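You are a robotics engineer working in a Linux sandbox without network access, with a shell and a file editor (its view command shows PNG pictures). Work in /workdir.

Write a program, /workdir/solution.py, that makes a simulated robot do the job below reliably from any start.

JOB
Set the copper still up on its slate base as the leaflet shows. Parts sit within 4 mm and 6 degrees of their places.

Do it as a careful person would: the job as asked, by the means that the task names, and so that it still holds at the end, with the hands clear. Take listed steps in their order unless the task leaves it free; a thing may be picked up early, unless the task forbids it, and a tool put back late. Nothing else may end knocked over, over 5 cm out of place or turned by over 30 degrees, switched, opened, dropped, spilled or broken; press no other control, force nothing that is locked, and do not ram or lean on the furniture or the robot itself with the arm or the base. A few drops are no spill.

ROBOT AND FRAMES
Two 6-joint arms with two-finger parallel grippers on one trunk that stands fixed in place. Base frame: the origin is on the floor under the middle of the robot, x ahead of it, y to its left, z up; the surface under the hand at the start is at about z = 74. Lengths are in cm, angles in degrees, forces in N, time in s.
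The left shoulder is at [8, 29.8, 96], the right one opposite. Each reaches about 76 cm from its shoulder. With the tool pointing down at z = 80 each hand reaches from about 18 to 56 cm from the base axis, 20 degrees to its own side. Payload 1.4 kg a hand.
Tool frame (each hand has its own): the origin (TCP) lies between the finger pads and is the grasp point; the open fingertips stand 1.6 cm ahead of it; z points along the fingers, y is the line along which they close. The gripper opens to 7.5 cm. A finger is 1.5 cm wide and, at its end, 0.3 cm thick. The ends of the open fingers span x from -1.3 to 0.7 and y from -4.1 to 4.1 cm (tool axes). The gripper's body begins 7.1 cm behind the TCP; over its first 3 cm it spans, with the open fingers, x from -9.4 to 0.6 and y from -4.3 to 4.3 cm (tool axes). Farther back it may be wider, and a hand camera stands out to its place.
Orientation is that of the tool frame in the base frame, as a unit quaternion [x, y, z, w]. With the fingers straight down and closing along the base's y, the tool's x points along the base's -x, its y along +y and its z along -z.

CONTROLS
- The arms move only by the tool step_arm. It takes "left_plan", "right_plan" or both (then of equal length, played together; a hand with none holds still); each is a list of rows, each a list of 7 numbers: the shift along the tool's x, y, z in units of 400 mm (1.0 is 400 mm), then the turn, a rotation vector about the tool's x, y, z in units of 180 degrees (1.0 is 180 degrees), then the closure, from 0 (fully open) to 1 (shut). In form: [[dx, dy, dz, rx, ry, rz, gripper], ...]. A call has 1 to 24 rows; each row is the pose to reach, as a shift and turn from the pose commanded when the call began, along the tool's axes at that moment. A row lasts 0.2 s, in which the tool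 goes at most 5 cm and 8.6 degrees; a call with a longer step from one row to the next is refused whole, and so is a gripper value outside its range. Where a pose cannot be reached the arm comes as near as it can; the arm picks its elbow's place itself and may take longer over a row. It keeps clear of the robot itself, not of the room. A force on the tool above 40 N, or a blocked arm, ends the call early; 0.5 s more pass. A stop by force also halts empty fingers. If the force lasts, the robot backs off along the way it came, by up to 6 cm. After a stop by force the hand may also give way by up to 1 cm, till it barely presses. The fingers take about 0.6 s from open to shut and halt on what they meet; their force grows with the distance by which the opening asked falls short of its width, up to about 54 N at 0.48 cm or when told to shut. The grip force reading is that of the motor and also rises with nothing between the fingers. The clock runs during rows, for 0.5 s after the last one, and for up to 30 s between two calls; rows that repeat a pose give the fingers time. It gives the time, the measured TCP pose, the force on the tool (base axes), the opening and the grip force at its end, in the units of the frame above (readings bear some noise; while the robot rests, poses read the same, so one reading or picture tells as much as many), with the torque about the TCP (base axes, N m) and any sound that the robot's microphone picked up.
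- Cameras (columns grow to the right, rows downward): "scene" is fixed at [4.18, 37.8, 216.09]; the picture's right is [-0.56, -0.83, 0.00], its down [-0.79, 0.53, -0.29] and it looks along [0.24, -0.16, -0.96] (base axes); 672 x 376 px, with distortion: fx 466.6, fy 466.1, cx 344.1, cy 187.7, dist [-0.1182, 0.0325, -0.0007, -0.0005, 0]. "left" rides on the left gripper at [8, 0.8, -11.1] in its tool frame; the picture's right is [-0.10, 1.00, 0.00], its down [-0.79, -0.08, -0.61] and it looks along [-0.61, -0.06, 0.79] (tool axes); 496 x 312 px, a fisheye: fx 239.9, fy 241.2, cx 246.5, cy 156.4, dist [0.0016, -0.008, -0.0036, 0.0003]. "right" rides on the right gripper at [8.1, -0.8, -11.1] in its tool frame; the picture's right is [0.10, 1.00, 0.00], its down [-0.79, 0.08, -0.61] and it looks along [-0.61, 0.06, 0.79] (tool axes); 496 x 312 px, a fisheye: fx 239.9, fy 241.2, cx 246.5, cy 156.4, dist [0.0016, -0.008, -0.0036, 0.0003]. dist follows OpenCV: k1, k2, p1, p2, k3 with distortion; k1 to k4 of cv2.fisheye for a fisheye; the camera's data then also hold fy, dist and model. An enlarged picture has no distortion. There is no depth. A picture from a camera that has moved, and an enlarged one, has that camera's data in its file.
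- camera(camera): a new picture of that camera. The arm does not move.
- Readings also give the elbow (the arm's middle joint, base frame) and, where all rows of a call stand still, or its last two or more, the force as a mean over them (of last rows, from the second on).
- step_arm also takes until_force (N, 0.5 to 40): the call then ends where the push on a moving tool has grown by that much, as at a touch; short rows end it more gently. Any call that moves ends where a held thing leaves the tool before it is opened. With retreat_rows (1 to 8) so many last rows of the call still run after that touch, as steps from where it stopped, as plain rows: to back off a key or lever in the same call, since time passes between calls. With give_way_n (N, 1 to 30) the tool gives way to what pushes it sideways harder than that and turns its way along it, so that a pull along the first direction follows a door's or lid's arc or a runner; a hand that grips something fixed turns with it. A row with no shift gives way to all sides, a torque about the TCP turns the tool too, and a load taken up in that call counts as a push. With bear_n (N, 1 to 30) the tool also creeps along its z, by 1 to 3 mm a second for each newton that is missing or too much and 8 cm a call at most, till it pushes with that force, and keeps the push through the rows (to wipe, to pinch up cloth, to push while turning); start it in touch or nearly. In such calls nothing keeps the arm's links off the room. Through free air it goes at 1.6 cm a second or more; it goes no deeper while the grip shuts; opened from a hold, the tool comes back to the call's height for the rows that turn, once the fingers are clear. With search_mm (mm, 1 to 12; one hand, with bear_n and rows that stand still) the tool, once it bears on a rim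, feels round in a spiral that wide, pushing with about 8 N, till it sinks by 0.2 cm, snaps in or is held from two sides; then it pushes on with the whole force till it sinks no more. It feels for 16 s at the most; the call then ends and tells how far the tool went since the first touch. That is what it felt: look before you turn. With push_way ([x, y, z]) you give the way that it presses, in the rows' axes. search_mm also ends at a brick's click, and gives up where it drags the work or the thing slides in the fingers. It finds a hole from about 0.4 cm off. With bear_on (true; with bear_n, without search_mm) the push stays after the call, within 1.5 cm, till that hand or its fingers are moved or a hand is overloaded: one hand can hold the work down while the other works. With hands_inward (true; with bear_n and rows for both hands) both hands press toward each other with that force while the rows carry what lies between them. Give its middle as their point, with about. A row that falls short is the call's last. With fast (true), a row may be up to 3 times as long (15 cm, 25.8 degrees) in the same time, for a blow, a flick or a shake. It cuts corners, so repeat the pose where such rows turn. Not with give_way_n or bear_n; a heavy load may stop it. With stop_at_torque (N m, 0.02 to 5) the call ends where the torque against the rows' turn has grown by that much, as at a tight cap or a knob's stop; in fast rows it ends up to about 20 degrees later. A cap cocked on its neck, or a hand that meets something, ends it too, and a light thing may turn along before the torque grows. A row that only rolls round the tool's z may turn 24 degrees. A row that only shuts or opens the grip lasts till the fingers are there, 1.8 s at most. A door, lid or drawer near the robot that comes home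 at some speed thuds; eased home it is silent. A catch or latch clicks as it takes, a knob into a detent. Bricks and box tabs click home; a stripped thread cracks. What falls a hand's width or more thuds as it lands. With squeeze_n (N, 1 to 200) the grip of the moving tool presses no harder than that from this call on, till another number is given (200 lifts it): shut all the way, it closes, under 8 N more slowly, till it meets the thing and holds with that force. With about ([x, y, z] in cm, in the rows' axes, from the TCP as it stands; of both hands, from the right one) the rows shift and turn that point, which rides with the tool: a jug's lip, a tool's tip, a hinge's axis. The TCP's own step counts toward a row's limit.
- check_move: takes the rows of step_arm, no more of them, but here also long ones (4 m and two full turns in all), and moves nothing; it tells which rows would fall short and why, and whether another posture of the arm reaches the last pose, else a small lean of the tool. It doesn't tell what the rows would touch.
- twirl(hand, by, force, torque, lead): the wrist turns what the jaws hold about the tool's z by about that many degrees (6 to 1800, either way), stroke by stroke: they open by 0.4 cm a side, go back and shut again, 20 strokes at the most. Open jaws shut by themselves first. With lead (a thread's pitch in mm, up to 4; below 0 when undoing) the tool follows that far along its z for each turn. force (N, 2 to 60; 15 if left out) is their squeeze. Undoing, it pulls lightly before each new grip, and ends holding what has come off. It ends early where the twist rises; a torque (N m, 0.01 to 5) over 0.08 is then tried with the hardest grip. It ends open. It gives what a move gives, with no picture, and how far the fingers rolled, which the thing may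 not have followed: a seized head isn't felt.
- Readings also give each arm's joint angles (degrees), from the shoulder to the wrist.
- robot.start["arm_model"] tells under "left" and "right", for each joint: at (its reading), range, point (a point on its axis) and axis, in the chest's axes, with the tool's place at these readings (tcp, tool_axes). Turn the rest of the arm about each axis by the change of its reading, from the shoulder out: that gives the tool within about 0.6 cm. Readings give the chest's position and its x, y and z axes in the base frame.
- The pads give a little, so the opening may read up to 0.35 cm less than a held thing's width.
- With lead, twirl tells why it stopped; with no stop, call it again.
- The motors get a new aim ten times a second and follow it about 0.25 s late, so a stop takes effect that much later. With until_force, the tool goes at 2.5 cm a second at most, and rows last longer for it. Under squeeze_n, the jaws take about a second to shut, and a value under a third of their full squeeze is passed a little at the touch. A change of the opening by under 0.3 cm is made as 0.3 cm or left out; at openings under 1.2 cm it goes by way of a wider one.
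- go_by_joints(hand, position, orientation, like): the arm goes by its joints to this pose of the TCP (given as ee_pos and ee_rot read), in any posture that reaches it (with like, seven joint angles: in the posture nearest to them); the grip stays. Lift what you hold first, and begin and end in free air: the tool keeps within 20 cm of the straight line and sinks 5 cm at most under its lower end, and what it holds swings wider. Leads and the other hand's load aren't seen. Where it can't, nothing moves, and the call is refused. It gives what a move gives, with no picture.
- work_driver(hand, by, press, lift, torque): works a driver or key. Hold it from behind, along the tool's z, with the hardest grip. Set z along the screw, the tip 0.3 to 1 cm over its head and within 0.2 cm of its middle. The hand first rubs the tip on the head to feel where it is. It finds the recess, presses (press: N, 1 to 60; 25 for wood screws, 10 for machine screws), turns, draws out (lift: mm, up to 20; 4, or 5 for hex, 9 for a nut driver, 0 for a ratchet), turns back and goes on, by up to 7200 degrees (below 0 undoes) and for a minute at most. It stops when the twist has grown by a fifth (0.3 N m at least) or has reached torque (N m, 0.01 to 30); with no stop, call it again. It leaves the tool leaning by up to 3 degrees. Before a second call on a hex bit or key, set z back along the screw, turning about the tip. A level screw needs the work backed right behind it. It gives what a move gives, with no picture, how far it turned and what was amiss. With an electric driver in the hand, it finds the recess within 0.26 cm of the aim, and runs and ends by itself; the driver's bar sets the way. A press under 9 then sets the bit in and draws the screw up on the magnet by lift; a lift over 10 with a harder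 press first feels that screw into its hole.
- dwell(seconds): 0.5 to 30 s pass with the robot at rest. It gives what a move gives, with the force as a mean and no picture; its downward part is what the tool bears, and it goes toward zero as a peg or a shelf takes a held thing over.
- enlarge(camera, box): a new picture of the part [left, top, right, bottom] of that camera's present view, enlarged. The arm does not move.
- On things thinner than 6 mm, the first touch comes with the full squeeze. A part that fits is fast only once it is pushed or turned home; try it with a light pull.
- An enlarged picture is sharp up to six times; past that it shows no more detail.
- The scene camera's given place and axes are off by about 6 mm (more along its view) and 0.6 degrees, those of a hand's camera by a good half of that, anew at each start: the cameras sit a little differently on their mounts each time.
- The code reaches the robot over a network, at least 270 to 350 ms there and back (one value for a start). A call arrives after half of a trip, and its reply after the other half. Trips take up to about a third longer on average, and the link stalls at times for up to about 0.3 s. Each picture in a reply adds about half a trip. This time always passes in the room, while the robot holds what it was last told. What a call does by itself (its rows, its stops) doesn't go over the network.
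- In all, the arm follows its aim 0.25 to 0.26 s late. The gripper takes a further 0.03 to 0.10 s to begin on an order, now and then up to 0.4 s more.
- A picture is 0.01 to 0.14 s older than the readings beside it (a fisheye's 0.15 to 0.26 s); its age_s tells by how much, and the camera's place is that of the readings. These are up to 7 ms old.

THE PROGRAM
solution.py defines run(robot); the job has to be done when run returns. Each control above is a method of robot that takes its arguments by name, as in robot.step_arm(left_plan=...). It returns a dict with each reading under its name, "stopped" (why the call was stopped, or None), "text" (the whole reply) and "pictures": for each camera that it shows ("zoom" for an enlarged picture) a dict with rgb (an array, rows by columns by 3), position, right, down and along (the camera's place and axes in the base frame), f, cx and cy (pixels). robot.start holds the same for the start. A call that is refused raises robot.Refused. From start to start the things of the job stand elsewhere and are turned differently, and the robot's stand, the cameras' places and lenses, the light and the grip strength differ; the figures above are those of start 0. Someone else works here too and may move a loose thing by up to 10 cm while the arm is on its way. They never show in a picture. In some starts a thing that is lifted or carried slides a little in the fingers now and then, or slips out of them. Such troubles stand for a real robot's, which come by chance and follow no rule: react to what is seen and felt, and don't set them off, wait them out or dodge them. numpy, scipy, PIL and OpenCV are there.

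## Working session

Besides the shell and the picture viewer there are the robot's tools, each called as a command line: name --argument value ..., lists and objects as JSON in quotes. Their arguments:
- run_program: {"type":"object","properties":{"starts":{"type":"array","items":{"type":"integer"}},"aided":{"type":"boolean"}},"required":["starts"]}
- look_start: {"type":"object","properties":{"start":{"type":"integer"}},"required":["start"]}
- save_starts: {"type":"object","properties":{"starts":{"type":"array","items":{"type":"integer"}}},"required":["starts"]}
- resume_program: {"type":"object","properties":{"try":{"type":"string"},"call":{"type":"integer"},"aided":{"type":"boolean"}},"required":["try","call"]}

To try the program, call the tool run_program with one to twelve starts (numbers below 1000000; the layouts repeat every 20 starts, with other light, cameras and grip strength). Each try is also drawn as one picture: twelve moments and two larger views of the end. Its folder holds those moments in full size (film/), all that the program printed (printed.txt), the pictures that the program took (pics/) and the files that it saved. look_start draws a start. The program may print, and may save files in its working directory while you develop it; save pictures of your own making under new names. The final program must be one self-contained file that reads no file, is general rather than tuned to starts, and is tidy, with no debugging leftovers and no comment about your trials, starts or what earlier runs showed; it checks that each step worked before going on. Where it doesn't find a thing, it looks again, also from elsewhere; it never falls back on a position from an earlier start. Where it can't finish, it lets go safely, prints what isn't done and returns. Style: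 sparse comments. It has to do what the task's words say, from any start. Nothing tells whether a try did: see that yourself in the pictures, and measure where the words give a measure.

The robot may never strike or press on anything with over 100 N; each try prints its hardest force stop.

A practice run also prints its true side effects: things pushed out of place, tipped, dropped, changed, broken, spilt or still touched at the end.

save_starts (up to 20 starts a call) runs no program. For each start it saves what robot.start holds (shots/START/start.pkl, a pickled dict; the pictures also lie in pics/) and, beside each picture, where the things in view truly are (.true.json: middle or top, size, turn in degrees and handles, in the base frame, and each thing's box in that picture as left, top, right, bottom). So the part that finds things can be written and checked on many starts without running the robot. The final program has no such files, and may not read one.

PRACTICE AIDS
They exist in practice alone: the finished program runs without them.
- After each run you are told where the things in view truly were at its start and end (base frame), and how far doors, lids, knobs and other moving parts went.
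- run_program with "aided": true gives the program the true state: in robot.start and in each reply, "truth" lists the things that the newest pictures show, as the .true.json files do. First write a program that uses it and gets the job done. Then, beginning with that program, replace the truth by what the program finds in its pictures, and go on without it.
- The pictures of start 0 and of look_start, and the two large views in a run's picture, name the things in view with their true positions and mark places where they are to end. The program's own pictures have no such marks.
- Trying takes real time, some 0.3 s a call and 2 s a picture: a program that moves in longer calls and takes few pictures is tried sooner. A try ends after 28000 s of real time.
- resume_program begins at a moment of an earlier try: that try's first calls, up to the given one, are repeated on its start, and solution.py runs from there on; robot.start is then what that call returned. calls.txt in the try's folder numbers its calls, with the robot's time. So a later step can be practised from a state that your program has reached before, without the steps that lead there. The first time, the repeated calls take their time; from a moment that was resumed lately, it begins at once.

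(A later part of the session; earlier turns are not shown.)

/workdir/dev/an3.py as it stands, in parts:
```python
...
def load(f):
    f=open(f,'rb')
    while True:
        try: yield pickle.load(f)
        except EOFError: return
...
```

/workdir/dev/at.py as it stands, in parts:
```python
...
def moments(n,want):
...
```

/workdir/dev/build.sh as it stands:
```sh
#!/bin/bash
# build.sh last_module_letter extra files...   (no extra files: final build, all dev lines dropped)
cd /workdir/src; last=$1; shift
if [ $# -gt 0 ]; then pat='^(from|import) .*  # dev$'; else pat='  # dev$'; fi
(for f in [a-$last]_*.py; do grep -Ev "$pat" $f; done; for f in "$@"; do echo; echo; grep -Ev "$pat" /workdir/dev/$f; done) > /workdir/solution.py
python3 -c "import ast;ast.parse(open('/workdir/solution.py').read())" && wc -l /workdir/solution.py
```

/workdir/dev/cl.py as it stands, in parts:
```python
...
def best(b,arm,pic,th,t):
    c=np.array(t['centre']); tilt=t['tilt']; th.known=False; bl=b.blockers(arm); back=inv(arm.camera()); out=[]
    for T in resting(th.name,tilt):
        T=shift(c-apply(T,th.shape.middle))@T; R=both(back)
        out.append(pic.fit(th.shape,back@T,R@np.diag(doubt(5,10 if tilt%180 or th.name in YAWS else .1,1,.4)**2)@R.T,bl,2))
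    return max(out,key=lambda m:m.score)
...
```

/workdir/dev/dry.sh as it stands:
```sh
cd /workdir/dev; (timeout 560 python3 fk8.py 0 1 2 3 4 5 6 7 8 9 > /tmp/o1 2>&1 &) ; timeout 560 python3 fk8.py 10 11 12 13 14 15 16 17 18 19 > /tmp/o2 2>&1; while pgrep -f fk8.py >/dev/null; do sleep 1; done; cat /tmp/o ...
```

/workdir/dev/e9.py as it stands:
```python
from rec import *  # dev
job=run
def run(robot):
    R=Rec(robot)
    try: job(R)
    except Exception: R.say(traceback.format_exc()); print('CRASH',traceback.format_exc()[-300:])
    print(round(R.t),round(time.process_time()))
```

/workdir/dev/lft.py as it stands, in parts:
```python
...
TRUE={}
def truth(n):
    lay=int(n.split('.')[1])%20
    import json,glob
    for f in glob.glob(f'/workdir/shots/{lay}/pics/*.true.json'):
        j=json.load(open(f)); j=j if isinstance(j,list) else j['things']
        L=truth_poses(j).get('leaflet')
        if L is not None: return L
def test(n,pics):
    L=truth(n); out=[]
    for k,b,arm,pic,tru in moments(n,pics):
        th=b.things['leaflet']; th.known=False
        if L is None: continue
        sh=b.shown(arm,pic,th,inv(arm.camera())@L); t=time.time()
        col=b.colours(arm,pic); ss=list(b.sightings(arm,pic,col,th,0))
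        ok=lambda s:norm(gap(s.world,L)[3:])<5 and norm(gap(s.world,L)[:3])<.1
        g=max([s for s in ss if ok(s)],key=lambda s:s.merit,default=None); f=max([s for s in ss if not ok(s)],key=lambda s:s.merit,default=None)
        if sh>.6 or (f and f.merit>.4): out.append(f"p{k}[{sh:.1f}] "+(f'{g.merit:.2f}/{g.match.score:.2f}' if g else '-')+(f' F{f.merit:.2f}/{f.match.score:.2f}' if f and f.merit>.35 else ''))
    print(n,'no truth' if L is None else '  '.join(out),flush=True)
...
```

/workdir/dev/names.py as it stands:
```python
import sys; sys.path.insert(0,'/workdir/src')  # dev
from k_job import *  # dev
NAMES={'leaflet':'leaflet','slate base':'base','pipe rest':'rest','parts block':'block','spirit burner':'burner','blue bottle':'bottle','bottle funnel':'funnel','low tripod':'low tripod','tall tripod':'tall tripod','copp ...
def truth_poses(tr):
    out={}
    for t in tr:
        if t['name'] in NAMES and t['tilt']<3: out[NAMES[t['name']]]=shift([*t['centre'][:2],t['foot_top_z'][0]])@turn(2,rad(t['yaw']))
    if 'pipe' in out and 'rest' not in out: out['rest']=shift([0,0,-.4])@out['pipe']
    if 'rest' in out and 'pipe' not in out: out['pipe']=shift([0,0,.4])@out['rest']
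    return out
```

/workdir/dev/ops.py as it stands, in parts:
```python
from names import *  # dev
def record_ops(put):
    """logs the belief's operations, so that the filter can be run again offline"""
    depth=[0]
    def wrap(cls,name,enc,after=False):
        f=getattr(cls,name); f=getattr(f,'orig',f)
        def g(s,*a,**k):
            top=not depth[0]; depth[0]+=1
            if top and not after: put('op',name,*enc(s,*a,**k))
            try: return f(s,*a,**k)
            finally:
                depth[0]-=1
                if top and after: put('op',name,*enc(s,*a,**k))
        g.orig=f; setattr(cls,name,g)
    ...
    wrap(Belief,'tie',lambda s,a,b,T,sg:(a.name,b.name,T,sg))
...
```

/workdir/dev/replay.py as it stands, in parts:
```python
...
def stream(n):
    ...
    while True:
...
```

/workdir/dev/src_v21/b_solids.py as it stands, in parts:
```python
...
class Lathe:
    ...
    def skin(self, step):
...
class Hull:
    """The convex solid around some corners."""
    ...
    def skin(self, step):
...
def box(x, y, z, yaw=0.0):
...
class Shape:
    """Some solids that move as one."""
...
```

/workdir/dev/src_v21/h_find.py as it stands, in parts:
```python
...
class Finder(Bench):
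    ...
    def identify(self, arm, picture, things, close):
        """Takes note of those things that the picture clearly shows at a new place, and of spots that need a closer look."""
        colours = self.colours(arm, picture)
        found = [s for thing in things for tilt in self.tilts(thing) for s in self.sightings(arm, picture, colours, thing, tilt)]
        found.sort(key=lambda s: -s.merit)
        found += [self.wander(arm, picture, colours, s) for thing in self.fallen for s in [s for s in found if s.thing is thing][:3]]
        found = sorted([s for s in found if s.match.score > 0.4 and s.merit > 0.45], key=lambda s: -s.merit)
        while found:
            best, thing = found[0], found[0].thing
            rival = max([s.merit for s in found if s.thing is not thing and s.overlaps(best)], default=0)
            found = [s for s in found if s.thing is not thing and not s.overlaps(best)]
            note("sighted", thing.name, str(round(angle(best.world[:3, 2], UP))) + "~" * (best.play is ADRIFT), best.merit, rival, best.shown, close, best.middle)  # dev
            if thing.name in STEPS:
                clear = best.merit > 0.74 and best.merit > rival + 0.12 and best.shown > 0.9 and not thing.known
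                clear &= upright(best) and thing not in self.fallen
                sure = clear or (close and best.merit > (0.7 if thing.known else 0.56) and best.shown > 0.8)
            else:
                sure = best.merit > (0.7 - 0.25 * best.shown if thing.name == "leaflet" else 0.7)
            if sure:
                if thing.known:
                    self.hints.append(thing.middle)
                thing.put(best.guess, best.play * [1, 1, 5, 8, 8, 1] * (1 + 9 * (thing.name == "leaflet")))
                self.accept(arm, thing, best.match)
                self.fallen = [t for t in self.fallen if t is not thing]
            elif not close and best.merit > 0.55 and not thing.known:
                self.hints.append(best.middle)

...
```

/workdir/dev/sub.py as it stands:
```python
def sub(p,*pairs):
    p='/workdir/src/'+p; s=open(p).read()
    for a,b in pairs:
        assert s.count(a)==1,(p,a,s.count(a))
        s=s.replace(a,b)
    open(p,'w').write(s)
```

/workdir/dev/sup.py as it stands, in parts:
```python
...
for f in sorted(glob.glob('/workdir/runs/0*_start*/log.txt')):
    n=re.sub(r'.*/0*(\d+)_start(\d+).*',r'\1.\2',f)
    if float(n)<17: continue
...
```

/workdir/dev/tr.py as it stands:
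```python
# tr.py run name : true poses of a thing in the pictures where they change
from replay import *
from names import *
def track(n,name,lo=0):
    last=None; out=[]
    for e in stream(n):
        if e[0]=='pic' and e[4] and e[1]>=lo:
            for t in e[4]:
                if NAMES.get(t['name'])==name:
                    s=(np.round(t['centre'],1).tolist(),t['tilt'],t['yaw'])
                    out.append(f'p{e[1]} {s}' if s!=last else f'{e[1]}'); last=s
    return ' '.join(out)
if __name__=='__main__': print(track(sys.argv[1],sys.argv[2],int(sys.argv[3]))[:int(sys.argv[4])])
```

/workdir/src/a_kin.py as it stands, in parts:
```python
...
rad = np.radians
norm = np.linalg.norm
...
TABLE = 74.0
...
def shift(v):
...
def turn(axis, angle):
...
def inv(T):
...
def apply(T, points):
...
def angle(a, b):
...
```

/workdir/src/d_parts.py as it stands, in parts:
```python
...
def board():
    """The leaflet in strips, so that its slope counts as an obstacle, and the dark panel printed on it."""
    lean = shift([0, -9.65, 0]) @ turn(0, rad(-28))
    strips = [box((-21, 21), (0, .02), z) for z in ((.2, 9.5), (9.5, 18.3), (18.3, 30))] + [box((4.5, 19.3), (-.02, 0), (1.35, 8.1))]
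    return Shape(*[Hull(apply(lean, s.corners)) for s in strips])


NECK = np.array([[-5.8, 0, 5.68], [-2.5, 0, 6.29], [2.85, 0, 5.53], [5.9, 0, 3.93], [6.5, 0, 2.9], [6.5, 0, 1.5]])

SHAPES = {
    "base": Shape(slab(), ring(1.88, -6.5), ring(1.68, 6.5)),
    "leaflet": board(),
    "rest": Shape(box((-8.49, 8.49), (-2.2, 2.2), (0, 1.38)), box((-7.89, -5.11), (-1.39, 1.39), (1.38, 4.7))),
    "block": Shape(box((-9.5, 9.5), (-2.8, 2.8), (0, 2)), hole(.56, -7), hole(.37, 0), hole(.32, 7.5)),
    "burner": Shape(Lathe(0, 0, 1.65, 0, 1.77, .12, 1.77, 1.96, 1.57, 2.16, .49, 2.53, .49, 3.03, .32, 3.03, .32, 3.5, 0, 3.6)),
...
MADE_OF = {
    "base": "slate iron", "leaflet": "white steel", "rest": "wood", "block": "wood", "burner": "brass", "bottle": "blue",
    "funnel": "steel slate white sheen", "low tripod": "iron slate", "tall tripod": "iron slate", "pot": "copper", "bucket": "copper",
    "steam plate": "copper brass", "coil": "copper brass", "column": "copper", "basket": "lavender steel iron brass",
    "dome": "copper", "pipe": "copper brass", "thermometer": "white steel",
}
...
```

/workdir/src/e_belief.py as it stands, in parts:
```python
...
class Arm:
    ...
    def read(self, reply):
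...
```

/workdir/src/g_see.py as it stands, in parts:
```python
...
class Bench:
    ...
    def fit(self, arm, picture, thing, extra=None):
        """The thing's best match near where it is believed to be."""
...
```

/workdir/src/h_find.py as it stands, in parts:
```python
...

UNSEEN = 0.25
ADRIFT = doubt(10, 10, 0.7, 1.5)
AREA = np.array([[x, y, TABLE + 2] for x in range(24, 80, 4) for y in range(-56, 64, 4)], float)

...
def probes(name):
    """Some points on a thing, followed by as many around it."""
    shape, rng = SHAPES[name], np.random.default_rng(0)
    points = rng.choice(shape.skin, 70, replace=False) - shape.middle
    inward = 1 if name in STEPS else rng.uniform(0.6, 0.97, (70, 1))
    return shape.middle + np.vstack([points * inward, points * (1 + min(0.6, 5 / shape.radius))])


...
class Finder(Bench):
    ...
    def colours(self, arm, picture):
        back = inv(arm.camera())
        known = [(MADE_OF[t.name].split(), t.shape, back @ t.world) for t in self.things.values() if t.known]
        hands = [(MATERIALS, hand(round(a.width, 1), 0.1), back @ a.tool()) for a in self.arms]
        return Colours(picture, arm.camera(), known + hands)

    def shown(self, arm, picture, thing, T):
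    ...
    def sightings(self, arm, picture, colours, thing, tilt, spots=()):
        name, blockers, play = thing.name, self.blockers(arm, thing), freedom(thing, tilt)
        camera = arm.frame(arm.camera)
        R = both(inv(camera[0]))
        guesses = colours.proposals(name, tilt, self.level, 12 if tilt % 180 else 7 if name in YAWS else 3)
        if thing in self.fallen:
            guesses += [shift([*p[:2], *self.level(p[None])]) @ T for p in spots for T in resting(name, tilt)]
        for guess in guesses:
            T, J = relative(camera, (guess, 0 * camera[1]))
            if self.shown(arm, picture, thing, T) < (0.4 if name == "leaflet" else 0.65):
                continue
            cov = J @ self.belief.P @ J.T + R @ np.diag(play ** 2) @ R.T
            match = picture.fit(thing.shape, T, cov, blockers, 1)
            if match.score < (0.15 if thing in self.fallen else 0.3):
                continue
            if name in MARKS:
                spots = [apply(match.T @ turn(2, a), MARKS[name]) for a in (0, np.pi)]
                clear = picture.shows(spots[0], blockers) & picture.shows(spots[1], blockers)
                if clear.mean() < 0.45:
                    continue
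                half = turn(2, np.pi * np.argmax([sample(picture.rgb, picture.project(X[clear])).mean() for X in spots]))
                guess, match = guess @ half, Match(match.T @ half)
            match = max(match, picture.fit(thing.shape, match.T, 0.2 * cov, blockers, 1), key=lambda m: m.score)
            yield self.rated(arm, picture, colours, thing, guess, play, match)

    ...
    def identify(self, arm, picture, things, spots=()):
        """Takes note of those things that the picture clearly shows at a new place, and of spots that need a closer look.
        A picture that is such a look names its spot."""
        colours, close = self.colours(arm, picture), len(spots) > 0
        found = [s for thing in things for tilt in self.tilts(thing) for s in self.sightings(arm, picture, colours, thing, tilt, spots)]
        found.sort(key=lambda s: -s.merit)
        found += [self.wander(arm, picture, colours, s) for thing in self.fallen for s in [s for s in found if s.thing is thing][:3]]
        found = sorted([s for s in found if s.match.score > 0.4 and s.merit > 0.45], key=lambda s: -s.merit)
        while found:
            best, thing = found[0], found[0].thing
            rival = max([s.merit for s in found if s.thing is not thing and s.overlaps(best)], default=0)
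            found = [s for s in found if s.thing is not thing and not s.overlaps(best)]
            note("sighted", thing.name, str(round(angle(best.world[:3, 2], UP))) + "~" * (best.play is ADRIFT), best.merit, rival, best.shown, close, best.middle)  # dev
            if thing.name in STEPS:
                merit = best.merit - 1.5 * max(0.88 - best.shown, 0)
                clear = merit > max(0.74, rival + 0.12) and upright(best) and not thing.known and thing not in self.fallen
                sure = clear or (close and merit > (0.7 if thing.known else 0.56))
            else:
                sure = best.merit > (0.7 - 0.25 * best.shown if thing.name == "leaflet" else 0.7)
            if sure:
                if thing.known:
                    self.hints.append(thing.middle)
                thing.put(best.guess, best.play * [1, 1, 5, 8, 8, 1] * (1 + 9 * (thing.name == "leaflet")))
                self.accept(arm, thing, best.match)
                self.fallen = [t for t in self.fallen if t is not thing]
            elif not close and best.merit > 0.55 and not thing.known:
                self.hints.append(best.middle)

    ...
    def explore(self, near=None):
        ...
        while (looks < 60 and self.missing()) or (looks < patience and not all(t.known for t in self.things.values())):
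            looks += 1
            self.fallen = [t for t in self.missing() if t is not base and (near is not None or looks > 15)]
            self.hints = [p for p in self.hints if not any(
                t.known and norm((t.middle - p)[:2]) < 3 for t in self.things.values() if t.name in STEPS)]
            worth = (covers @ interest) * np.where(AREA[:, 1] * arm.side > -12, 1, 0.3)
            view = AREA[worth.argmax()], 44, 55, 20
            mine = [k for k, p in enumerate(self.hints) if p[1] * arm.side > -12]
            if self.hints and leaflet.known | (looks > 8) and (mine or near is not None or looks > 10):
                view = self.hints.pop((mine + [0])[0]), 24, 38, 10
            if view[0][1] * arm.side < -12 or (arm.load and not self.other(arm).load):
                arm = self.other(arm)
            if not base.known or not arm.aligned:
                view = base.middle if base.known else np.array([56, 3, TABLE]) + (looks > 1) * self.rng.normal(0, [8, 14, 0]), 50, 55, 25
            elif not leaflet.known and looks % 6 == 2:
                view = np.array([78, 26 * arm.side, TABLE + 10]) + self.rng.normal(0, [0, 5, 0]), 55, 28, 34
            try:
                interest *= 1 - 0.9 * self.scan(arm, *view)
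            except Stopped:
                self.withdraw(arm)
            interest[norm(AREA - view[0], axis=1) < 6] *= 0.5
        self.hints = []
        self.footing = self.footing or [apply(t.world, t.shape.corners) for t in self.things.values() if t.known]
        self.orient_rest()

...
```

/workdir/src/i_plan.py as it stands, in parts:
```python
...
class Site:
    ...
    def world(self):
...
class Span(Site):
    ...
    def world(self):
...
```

```bash
cd /workdir/dev; python3 - <<'E'
from at import *
import glob,re,pickle
T={}
for f in sorted(glob.glob('/workdir/runs/*/log.txt'))[::-1]:
    m=re.search(r'0*(\d+)_start(\d+)',f); n=f'{m[1]}.{m[2]}'; lay=int(m[2])%20
    if lay in T or int(m[1])<14: continue
    try:
      for e in stream(n):
        if e[0]=='pic' and e[4] and 'leaflet' in truth_poses(e[4]): T[lay]=truth_poses(e[4])['leaflet']; break
    except Exception as x: pass
pickle.dump(T,open('leaflets.pkl','wb'))
print({k:(*T[k][:2,3].round().tolist(),round(np.degrees(np.arctan2(T[k][1,0],T[k][0,0])))) for k in sorted(T)})
s=open('lft.py').read()
a,b=s.index('def truth'),s.index('def test')
open('lft.py','w').write(s[:a]+"def truth(n): return pickle.load(open('leaflets.pkl','rb')).get(int(n.split('.')[1])%20)\n"+s[b:])
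E
python3 lft.py 17.40 17.55 20.74 23.108 23.100 23.101 23.104 23.106 18.56 18.60 20.61 19.63 21.90
```

```text
{0: (80.0, 37.0, -92), 1: (81.0, 26.0, -88), 2: (83.0, 27.0, -89), 3: (73.0, 26.0, -86), 4: (85.0, 42.0, -92), 5: (86.0, 38.0, -95), 6: (86.0, 29.0, -86), 7: (81.0, 35.0, -91), 8: (80.0, 35.0, -95), 9: (74.0, 21.0, -88), 10: (82.0, 38.0, -90), 11: (80.0, 40.0, -86), 12: (75.0, 54.0, -87), 13: (81.0, 37.0, -92), 14: (80.0, 41.0, -90), 15: (81.0, 38.0, -86), 16: (85.0, 36.0, -85), 17: (80.0, 43.0, -90), 18: (82.0, 35.0, -90), 19: (84.0, 36.0, -89)}
17.40 p4[0.9] 0.46/0.63  p8[0.8] 0.28/0.33
17.55 p4[0.9] 0.52/0.68  p10[0.9] -
20.74 p4[0.9] 0.50/0.68  p10[0.8] - F0.73/0.44  p21[0.9] 0.40/0.60
23.108 p10[0.9] -  p21[0.8] - F0.59/0.77
23.100 p4[1.0] 0.51/0.63
23.101 p4[1.0] 0.61/0.70
23.104 p3[0.0] - F0.44/0.48  p4[0.9] 0.60/0.71
23.106 p4[1.0] -  p8[0.5] - F0.54/0.54  p10[0.9] - F0.37/0.79
18.56 p4[0.9] 0.60/0.73
18.60 p4[0.9] 0.55/0.68
20.61 p4[1.0] 0.71/0.76  p10[0.8] 0.66/0.63 F0.55/0.63
19.63 p4[0.9] -  p10[0.1] - F0.44/0.40
21.90 p4[1.0] 0.49/0.63  p10[0.0] - F0.44/0.38
```

```bash
cd /workdir/dev; cp -r ../src src_v23; python3 - <<'E'
from sub import sub
sub('d_parts.py',
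('''    lean = shift([0, -9.65, 0]) @ turn(0, rad(-28))
    strips = [box((-21, 21), (0, .02), z) for z in ((.2, 9.5), (9.5, 18.3), (18.3, 30))] + [box((4.5, 19.3), (-.02, 0), (1.35, 8.1))]
    return Shape(*[Hull(apply(lean, s.corners)) for s in strips])

''','''    strips = [box((-21, 21), (0, .02), z) for z in ((.2, 9.5), (9.5, 18.3), (18.3, 30))] + [box((4.5, 19.3), (-.02, 0), (1.35, 8.1))]
    shape = Shape(*[Hull(apply(SHEET, s.corners)) for s in strips])
    shape.middle = shape.solids[-1].corners.mean(0)
    shape.radius = norm(shape.corners - shape.middle, axis=1).max()
    return shape

'''),
('''NECK = np''','''SHEET = shift([0, -9.65, 0]) @ turn(0, rad(-28))
NECK = np'''),
('"leaflet": "white steel"','"leaflet": "iron slate"'),
)
sub('h_find.py',
('''    """Some points on a thing, followed by as many around it."""
    shape, rng = SHAPES[name], np.random.default_rng(0)
''','''    """Some points on a thing, followed by as many around it. The leaflet is told by its panel."""
    shape, rng = SHAPES[name], np.random.default_rng(0)
    if name == "leaflet":
        rim = rng.choice(shape.solids[-1].skin(0.4), 70) - shape.middle
        return shape.middle + np.vstack([rim * 0.8, rim * 1.2])
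'''),
('''(MADE_OF[t.name].split(), t.shape''','''(MADE_OF[t.name].split() + ["white", "steel"] * (t.name == "leaflet"), t.shape'''),
('''            if self.shown(arm, picture, thing, T) < (0.4 if name == "leaflet" else 0.65):
''','''            if self.shown(arm, picture, thing, T) < 0.65 or (name == "leaflet" and angle(inv(T @ SHEET)[:3, 3], [0, -1, 0]) > 60):
'''),
('''best.merit > (0.7 - 0.25 * best.shown if thing.name == "leaflet" else 0.7)''','''best.merit > 0.7'''),
)
E
python3 lft.py 17.40 17.55 20.74 23.108 23.100 23.101 23.104 23.106 18.56 18.60 20.61 19.63 21.90
```

```text
17.40 p4[1.0] 0.92/0.65  p8[1.0] 0.76/0.59
17.55 p4[1.0] 0.94/0.66  p8[0.8] -  p10[1.0] -
20.74 p3[0.3] 1.13/0.95 F0.64/0.47  p4[1.0] 0.97/0.67  p5[0.6] -  p8[0.6] -  p10[1.0] -  p21[1.0] 0.98/0.68
23.108 p4[0.7] - F0.74/0.50  p10[1.0] -  p21[1.0] -
23.100 p3[0.6] -  p4[1.0] 0.95/0.63
23.101 p3[1.0] 0.94/0.80  p4[1.0] 0.97/0.70  p5[1.0] -
23.104 p4[1.0] 1.00/0.69
23.106 p3[0.8] 0.85/0.78 F0.37/0.30  p4[1.0] 0.98/0.72  p8[1.0] 0.93/0.81  p10[1.0] -  p14[0.6] -
18.56 p4[1.0] 0.98/0.72
18.60 p3[0.6] -  p4[1.0] 0.97/0.66
20.61 p3[0.9] 0.94/0.82 F0.35/0.31  p4[1.0] 0.99/0.74  p10[1.0] 0.81/0.64
19.63 p3[1.0] 1.11/0.90  p4[1.0] 0.95/0.68  p8[1.0] 0.93/0.74
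21.90 p4[1.0] 0.90/0.61
```

```bash
cd /workdir/dev; python3 - <<'E'
from sub import sub
sub('h_find.py',
('''sure = best.merit > 0.7
''','''sure = best.merit > (0.8 if thing.name == "leaflet" else 0.7)
'''),
('''            if view[0][1] * arm.side < -12 or''','''            if not leaflet.known and looks % 3 == 2:
                view = np.array([78, (30, 15, 40, -30)[looks // 3 % 4], TABLE + 10]), 55, 28, 34
            if view[0][1] * arm.side < -12 or'''),
('''            elif not leaflet.known and looks % 6 == 2:
                view = np.array([78, 26 * arm.side, TABLE + 10]) + self.rng.normal(0, [0, 5, 0]), 55, 28, 34
''',''),
('''            if self.hints and leaflet.known | (looks > 8) and (mine or near is not None or looks > 10):
                view = self.hints.pop((mine + [0])[0]), 24, 38, 10
            if not leaflet.known and looks % 3 == 2:
                view = np.array([78, (30, 15, 40, -30)[looks // 3 % 4], TABLE + 10]), 55, 28, 34
''','''            if not leaflet.known and looks % 3 == 2:
                view = np.array([78, (30, 15, 40, -30)[looks // 3 % 4], TABLE + 10]), 55, 28, 34
            elif self.hints and (leaflet.known or looks > 8) and (mine or near is not None or looks > 10):
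                view = self.hints.pop((mine + [0])[0]), 24, 38, 10
'''))
E
cat > yaw.py <<'E'
from at import *
n,name=sys.argv[1:3]; tr=None; last=None
for e in stream(n):
    if e[0]=='pic' and e[4]: tr=truth_poses(e[4]).get(name,tr)
    if e[0]=='state' and name in e[2]['things'] and tr is not None:
        y=lambda T:np.degrees(np.arctan2(T[1,0],T[0,0])); T=e[2]['things'][name]; v=(round((y(T)-y(e[2]['things']['base']))%120),round((y(T)-y(tr)+60)%120-60),round(T[2,3]))
        if last is None or np.abs(np.subtract(v,last)).max()>1: print(f'p{e[1]}',v,end=' '); last=v
E
python3 yaw.py 23.109 "tall tripod"; awk '/PICK tall/,/PICK pot/' ../runs/023_start109/log.txt | cut -c1-100
```

```text
p3 (15, -16, 74) p4 (15, -18, 74) p63 (16, -18, 78) p64 (120, -19, 87) p65 (0, -18, 85) p66 (0, -18, 82) p67 (0, -18, 79) p68 (0, -18, 77) PICK tall tripod right tilt 35 t=352 c151 cpu 32
   p60 c156 tall t:57
   p61 c158 tall t:52
     appr 0.10 0.04 0.73
   p62 c160 tall t:54
     appr -0.07 -0.01 0.08
     closed 5.83 5.90
   p63 c164 tall t:50
PLACE tall tripod right on base t=382 c164
   p64 c167 tall t:54 funnel:71 base:98
   p65 c169 tall t:52 funnel:57 base:99
     hover 8.80 0.12 9.15 0.21
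   p66 c171 tall t:51 bottle:58 funnel:55 base:97
     hover 6.30 0.13 6.12 0.50
   p67 c173 tall t:51 bottle:49 funnel:50 base:84
     hover 3.80 0.19 3.77 0.06
   p68 c175 tall t:50 bottle:48 funnel:51 base:75
     hover 1.25 0.09 1.28 0.15
   p69 c177 tall t:50 funnel:51 bottle:48 base:71
     lower 0.15 0.07 0.17 0.11
   p70 c181 bottle:50 tall t:56 funnel:81 base:75
     placed tall tripod 0.10 -0.00 0.17
     placed tall tripod 0.10 -0.00 0.17
     plan pot 0.00
PICK pot left tilt 35 t=416 c181 cpu 34
```

```bash
cd /workdir/dev; cat > yaws.py <<'E'
from at import *
bad=[];tot=0
for n in sys.argv[1:]:
    tr={}; first={}; last={}
    for e in stream(n):
        if e[0]=='pic' and e[4]: tr.update(truth_poses(e[4]))
        if e[0]=='state':
            for name in ('low tripod','tall tripod'):
                if name in e[2]['things'] and name in tr:
                    y=lambda T:np.degrees(np.arctan2(T[1,0],T[0,0])); T=e[2]['things'][name]; v=round((y(T)-y(tr[name])+60)%120-60)
                    first.setdefault(name,(e[1],v)); last[name]=v
        if e[0]=='pic' and e[1]>130: break
    for name in first:
        tot+=1
        if abs(first[name][1])>5 or abs(last[name])>5: bad.append((n,name,first[name],last[name]))
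print(tot,bad)
E
python3 yaws.py $(ls ../runs/*/log.txt | sed -E 's#../runs/0*([0-9]+)_start([0-9]+)/log.txt#\1.\2#' | grep -E "^(18|2[13])")
```

```text
56 [('21.81', 'low tripod', (7, -19), -20), ('21.82', 'low tripod', (7, 17), 16), ('21.87', 'tall tripod', (6, -19), -16), ('23.109', 'tall tripod', (3, -16), -18)]
```

```bash
cd /workdir/dev; python3 - <<'E'
from sub import sub
sub('h_find.py',
('''            match = max(match, picture.fit(thing.shape, match.T, 0.2 * cov, blockers, 1), key=lambda m: m.score)
''','''            spins = turn(2, rad([0, -LEG, LEG] if "tripod" in name else [0]))
            match = max(match, *[picture.fit(thing.shape, match.T @ spin, 0.2 * cov, blockers, 1) for spin in spins], key=lambda m: m.score)
'''),
('''UNSEEN = 0.25
''','''UNSEEN = 0.25
LEG = 17  # degrees; one edge of a tripod's leg is easily taken for the other
'''))
E
python3 - <<'E'
from at import *
for n,name,p in [('21.81','low tripod',7),('21.82','low tripod',7),('21.87','tall tripod',6),('23.109','tall tripod',3)]:
    for k,b,arm,pic,tru in moments(n,[p]):
        tr=truth_poses(list(tru.values()))[name]; th=b.things[name]; th.known=False; col=b.colours(arm,pic)
        y=lambda T:np.degrees(np.arctan2(T[1,0],T[0,0]))
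        ss=sorted([s for s in b.sightings(arm,pic,col,th,0) if norm(s.world[:2,3]-tr[:2,3])<4],key=lambda s:-s.merit)
        print(n,[(round(s.merit,2),round((y(s.world)-y(tr)+60)%120-60)) for s in ss])
E
```

```text
21.81 [(np.float64(0.97), -1), (np.float64(0.97), -1), (np.float64(0.94), -1), (np.float64(0.94), -1), (np.float64(0.93), -20), (np.float64(0.93), -20), (np.float64(0.88), 16)]
21.82 [(np.float64(0.94), -1), (np.float64(0.93), -1), (np.float64(0.92), -1), (np.float64(0.9), 17), (np.float64(0.87), -20), (np.float64(0.87), -20), (np.float64(0.83), -44)]
21.87 [(np.float64(0.88), -1), (np.float64(0.86), -2), (np.float64(0.85), -2), (np.float64(0.74), -29)]
23.109 [(np.float64(0.9), -16), (np.float64(0.89), -16), (np.float64(0.89), -16), (np.float64(0.89), 3), (np.float64(0.89), 3), (np.float64(0.88), 3), (np.float64(0.87), 4)]
```

```bash
cd /workdir/dev; bash dry.sh | grep -v "^[0-9]*coil" ; ./build.sh k names.py ops.py rec.py e9.py
```

```text
6baseR pull 1.5 pull -0.0  low tL low tR tall R potL potR buckeR steamL steamR coilR  pipeR [1 121 35] thermL thermR
8baseR pull 7.5 pull 0.0   coilR  pipeL [1 80 32] thermL
12burneL bottlL blocker bucket buckeR funneR  coilL  pipeL [1 119 33] thermL
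14steamR coilR  pipeL pipeR [1 117 32] thermR
15baseL pull 3.0 pull -0.0   coilR  pipeL [1 88 32] thermL
2271 /workdir/solution.py
```

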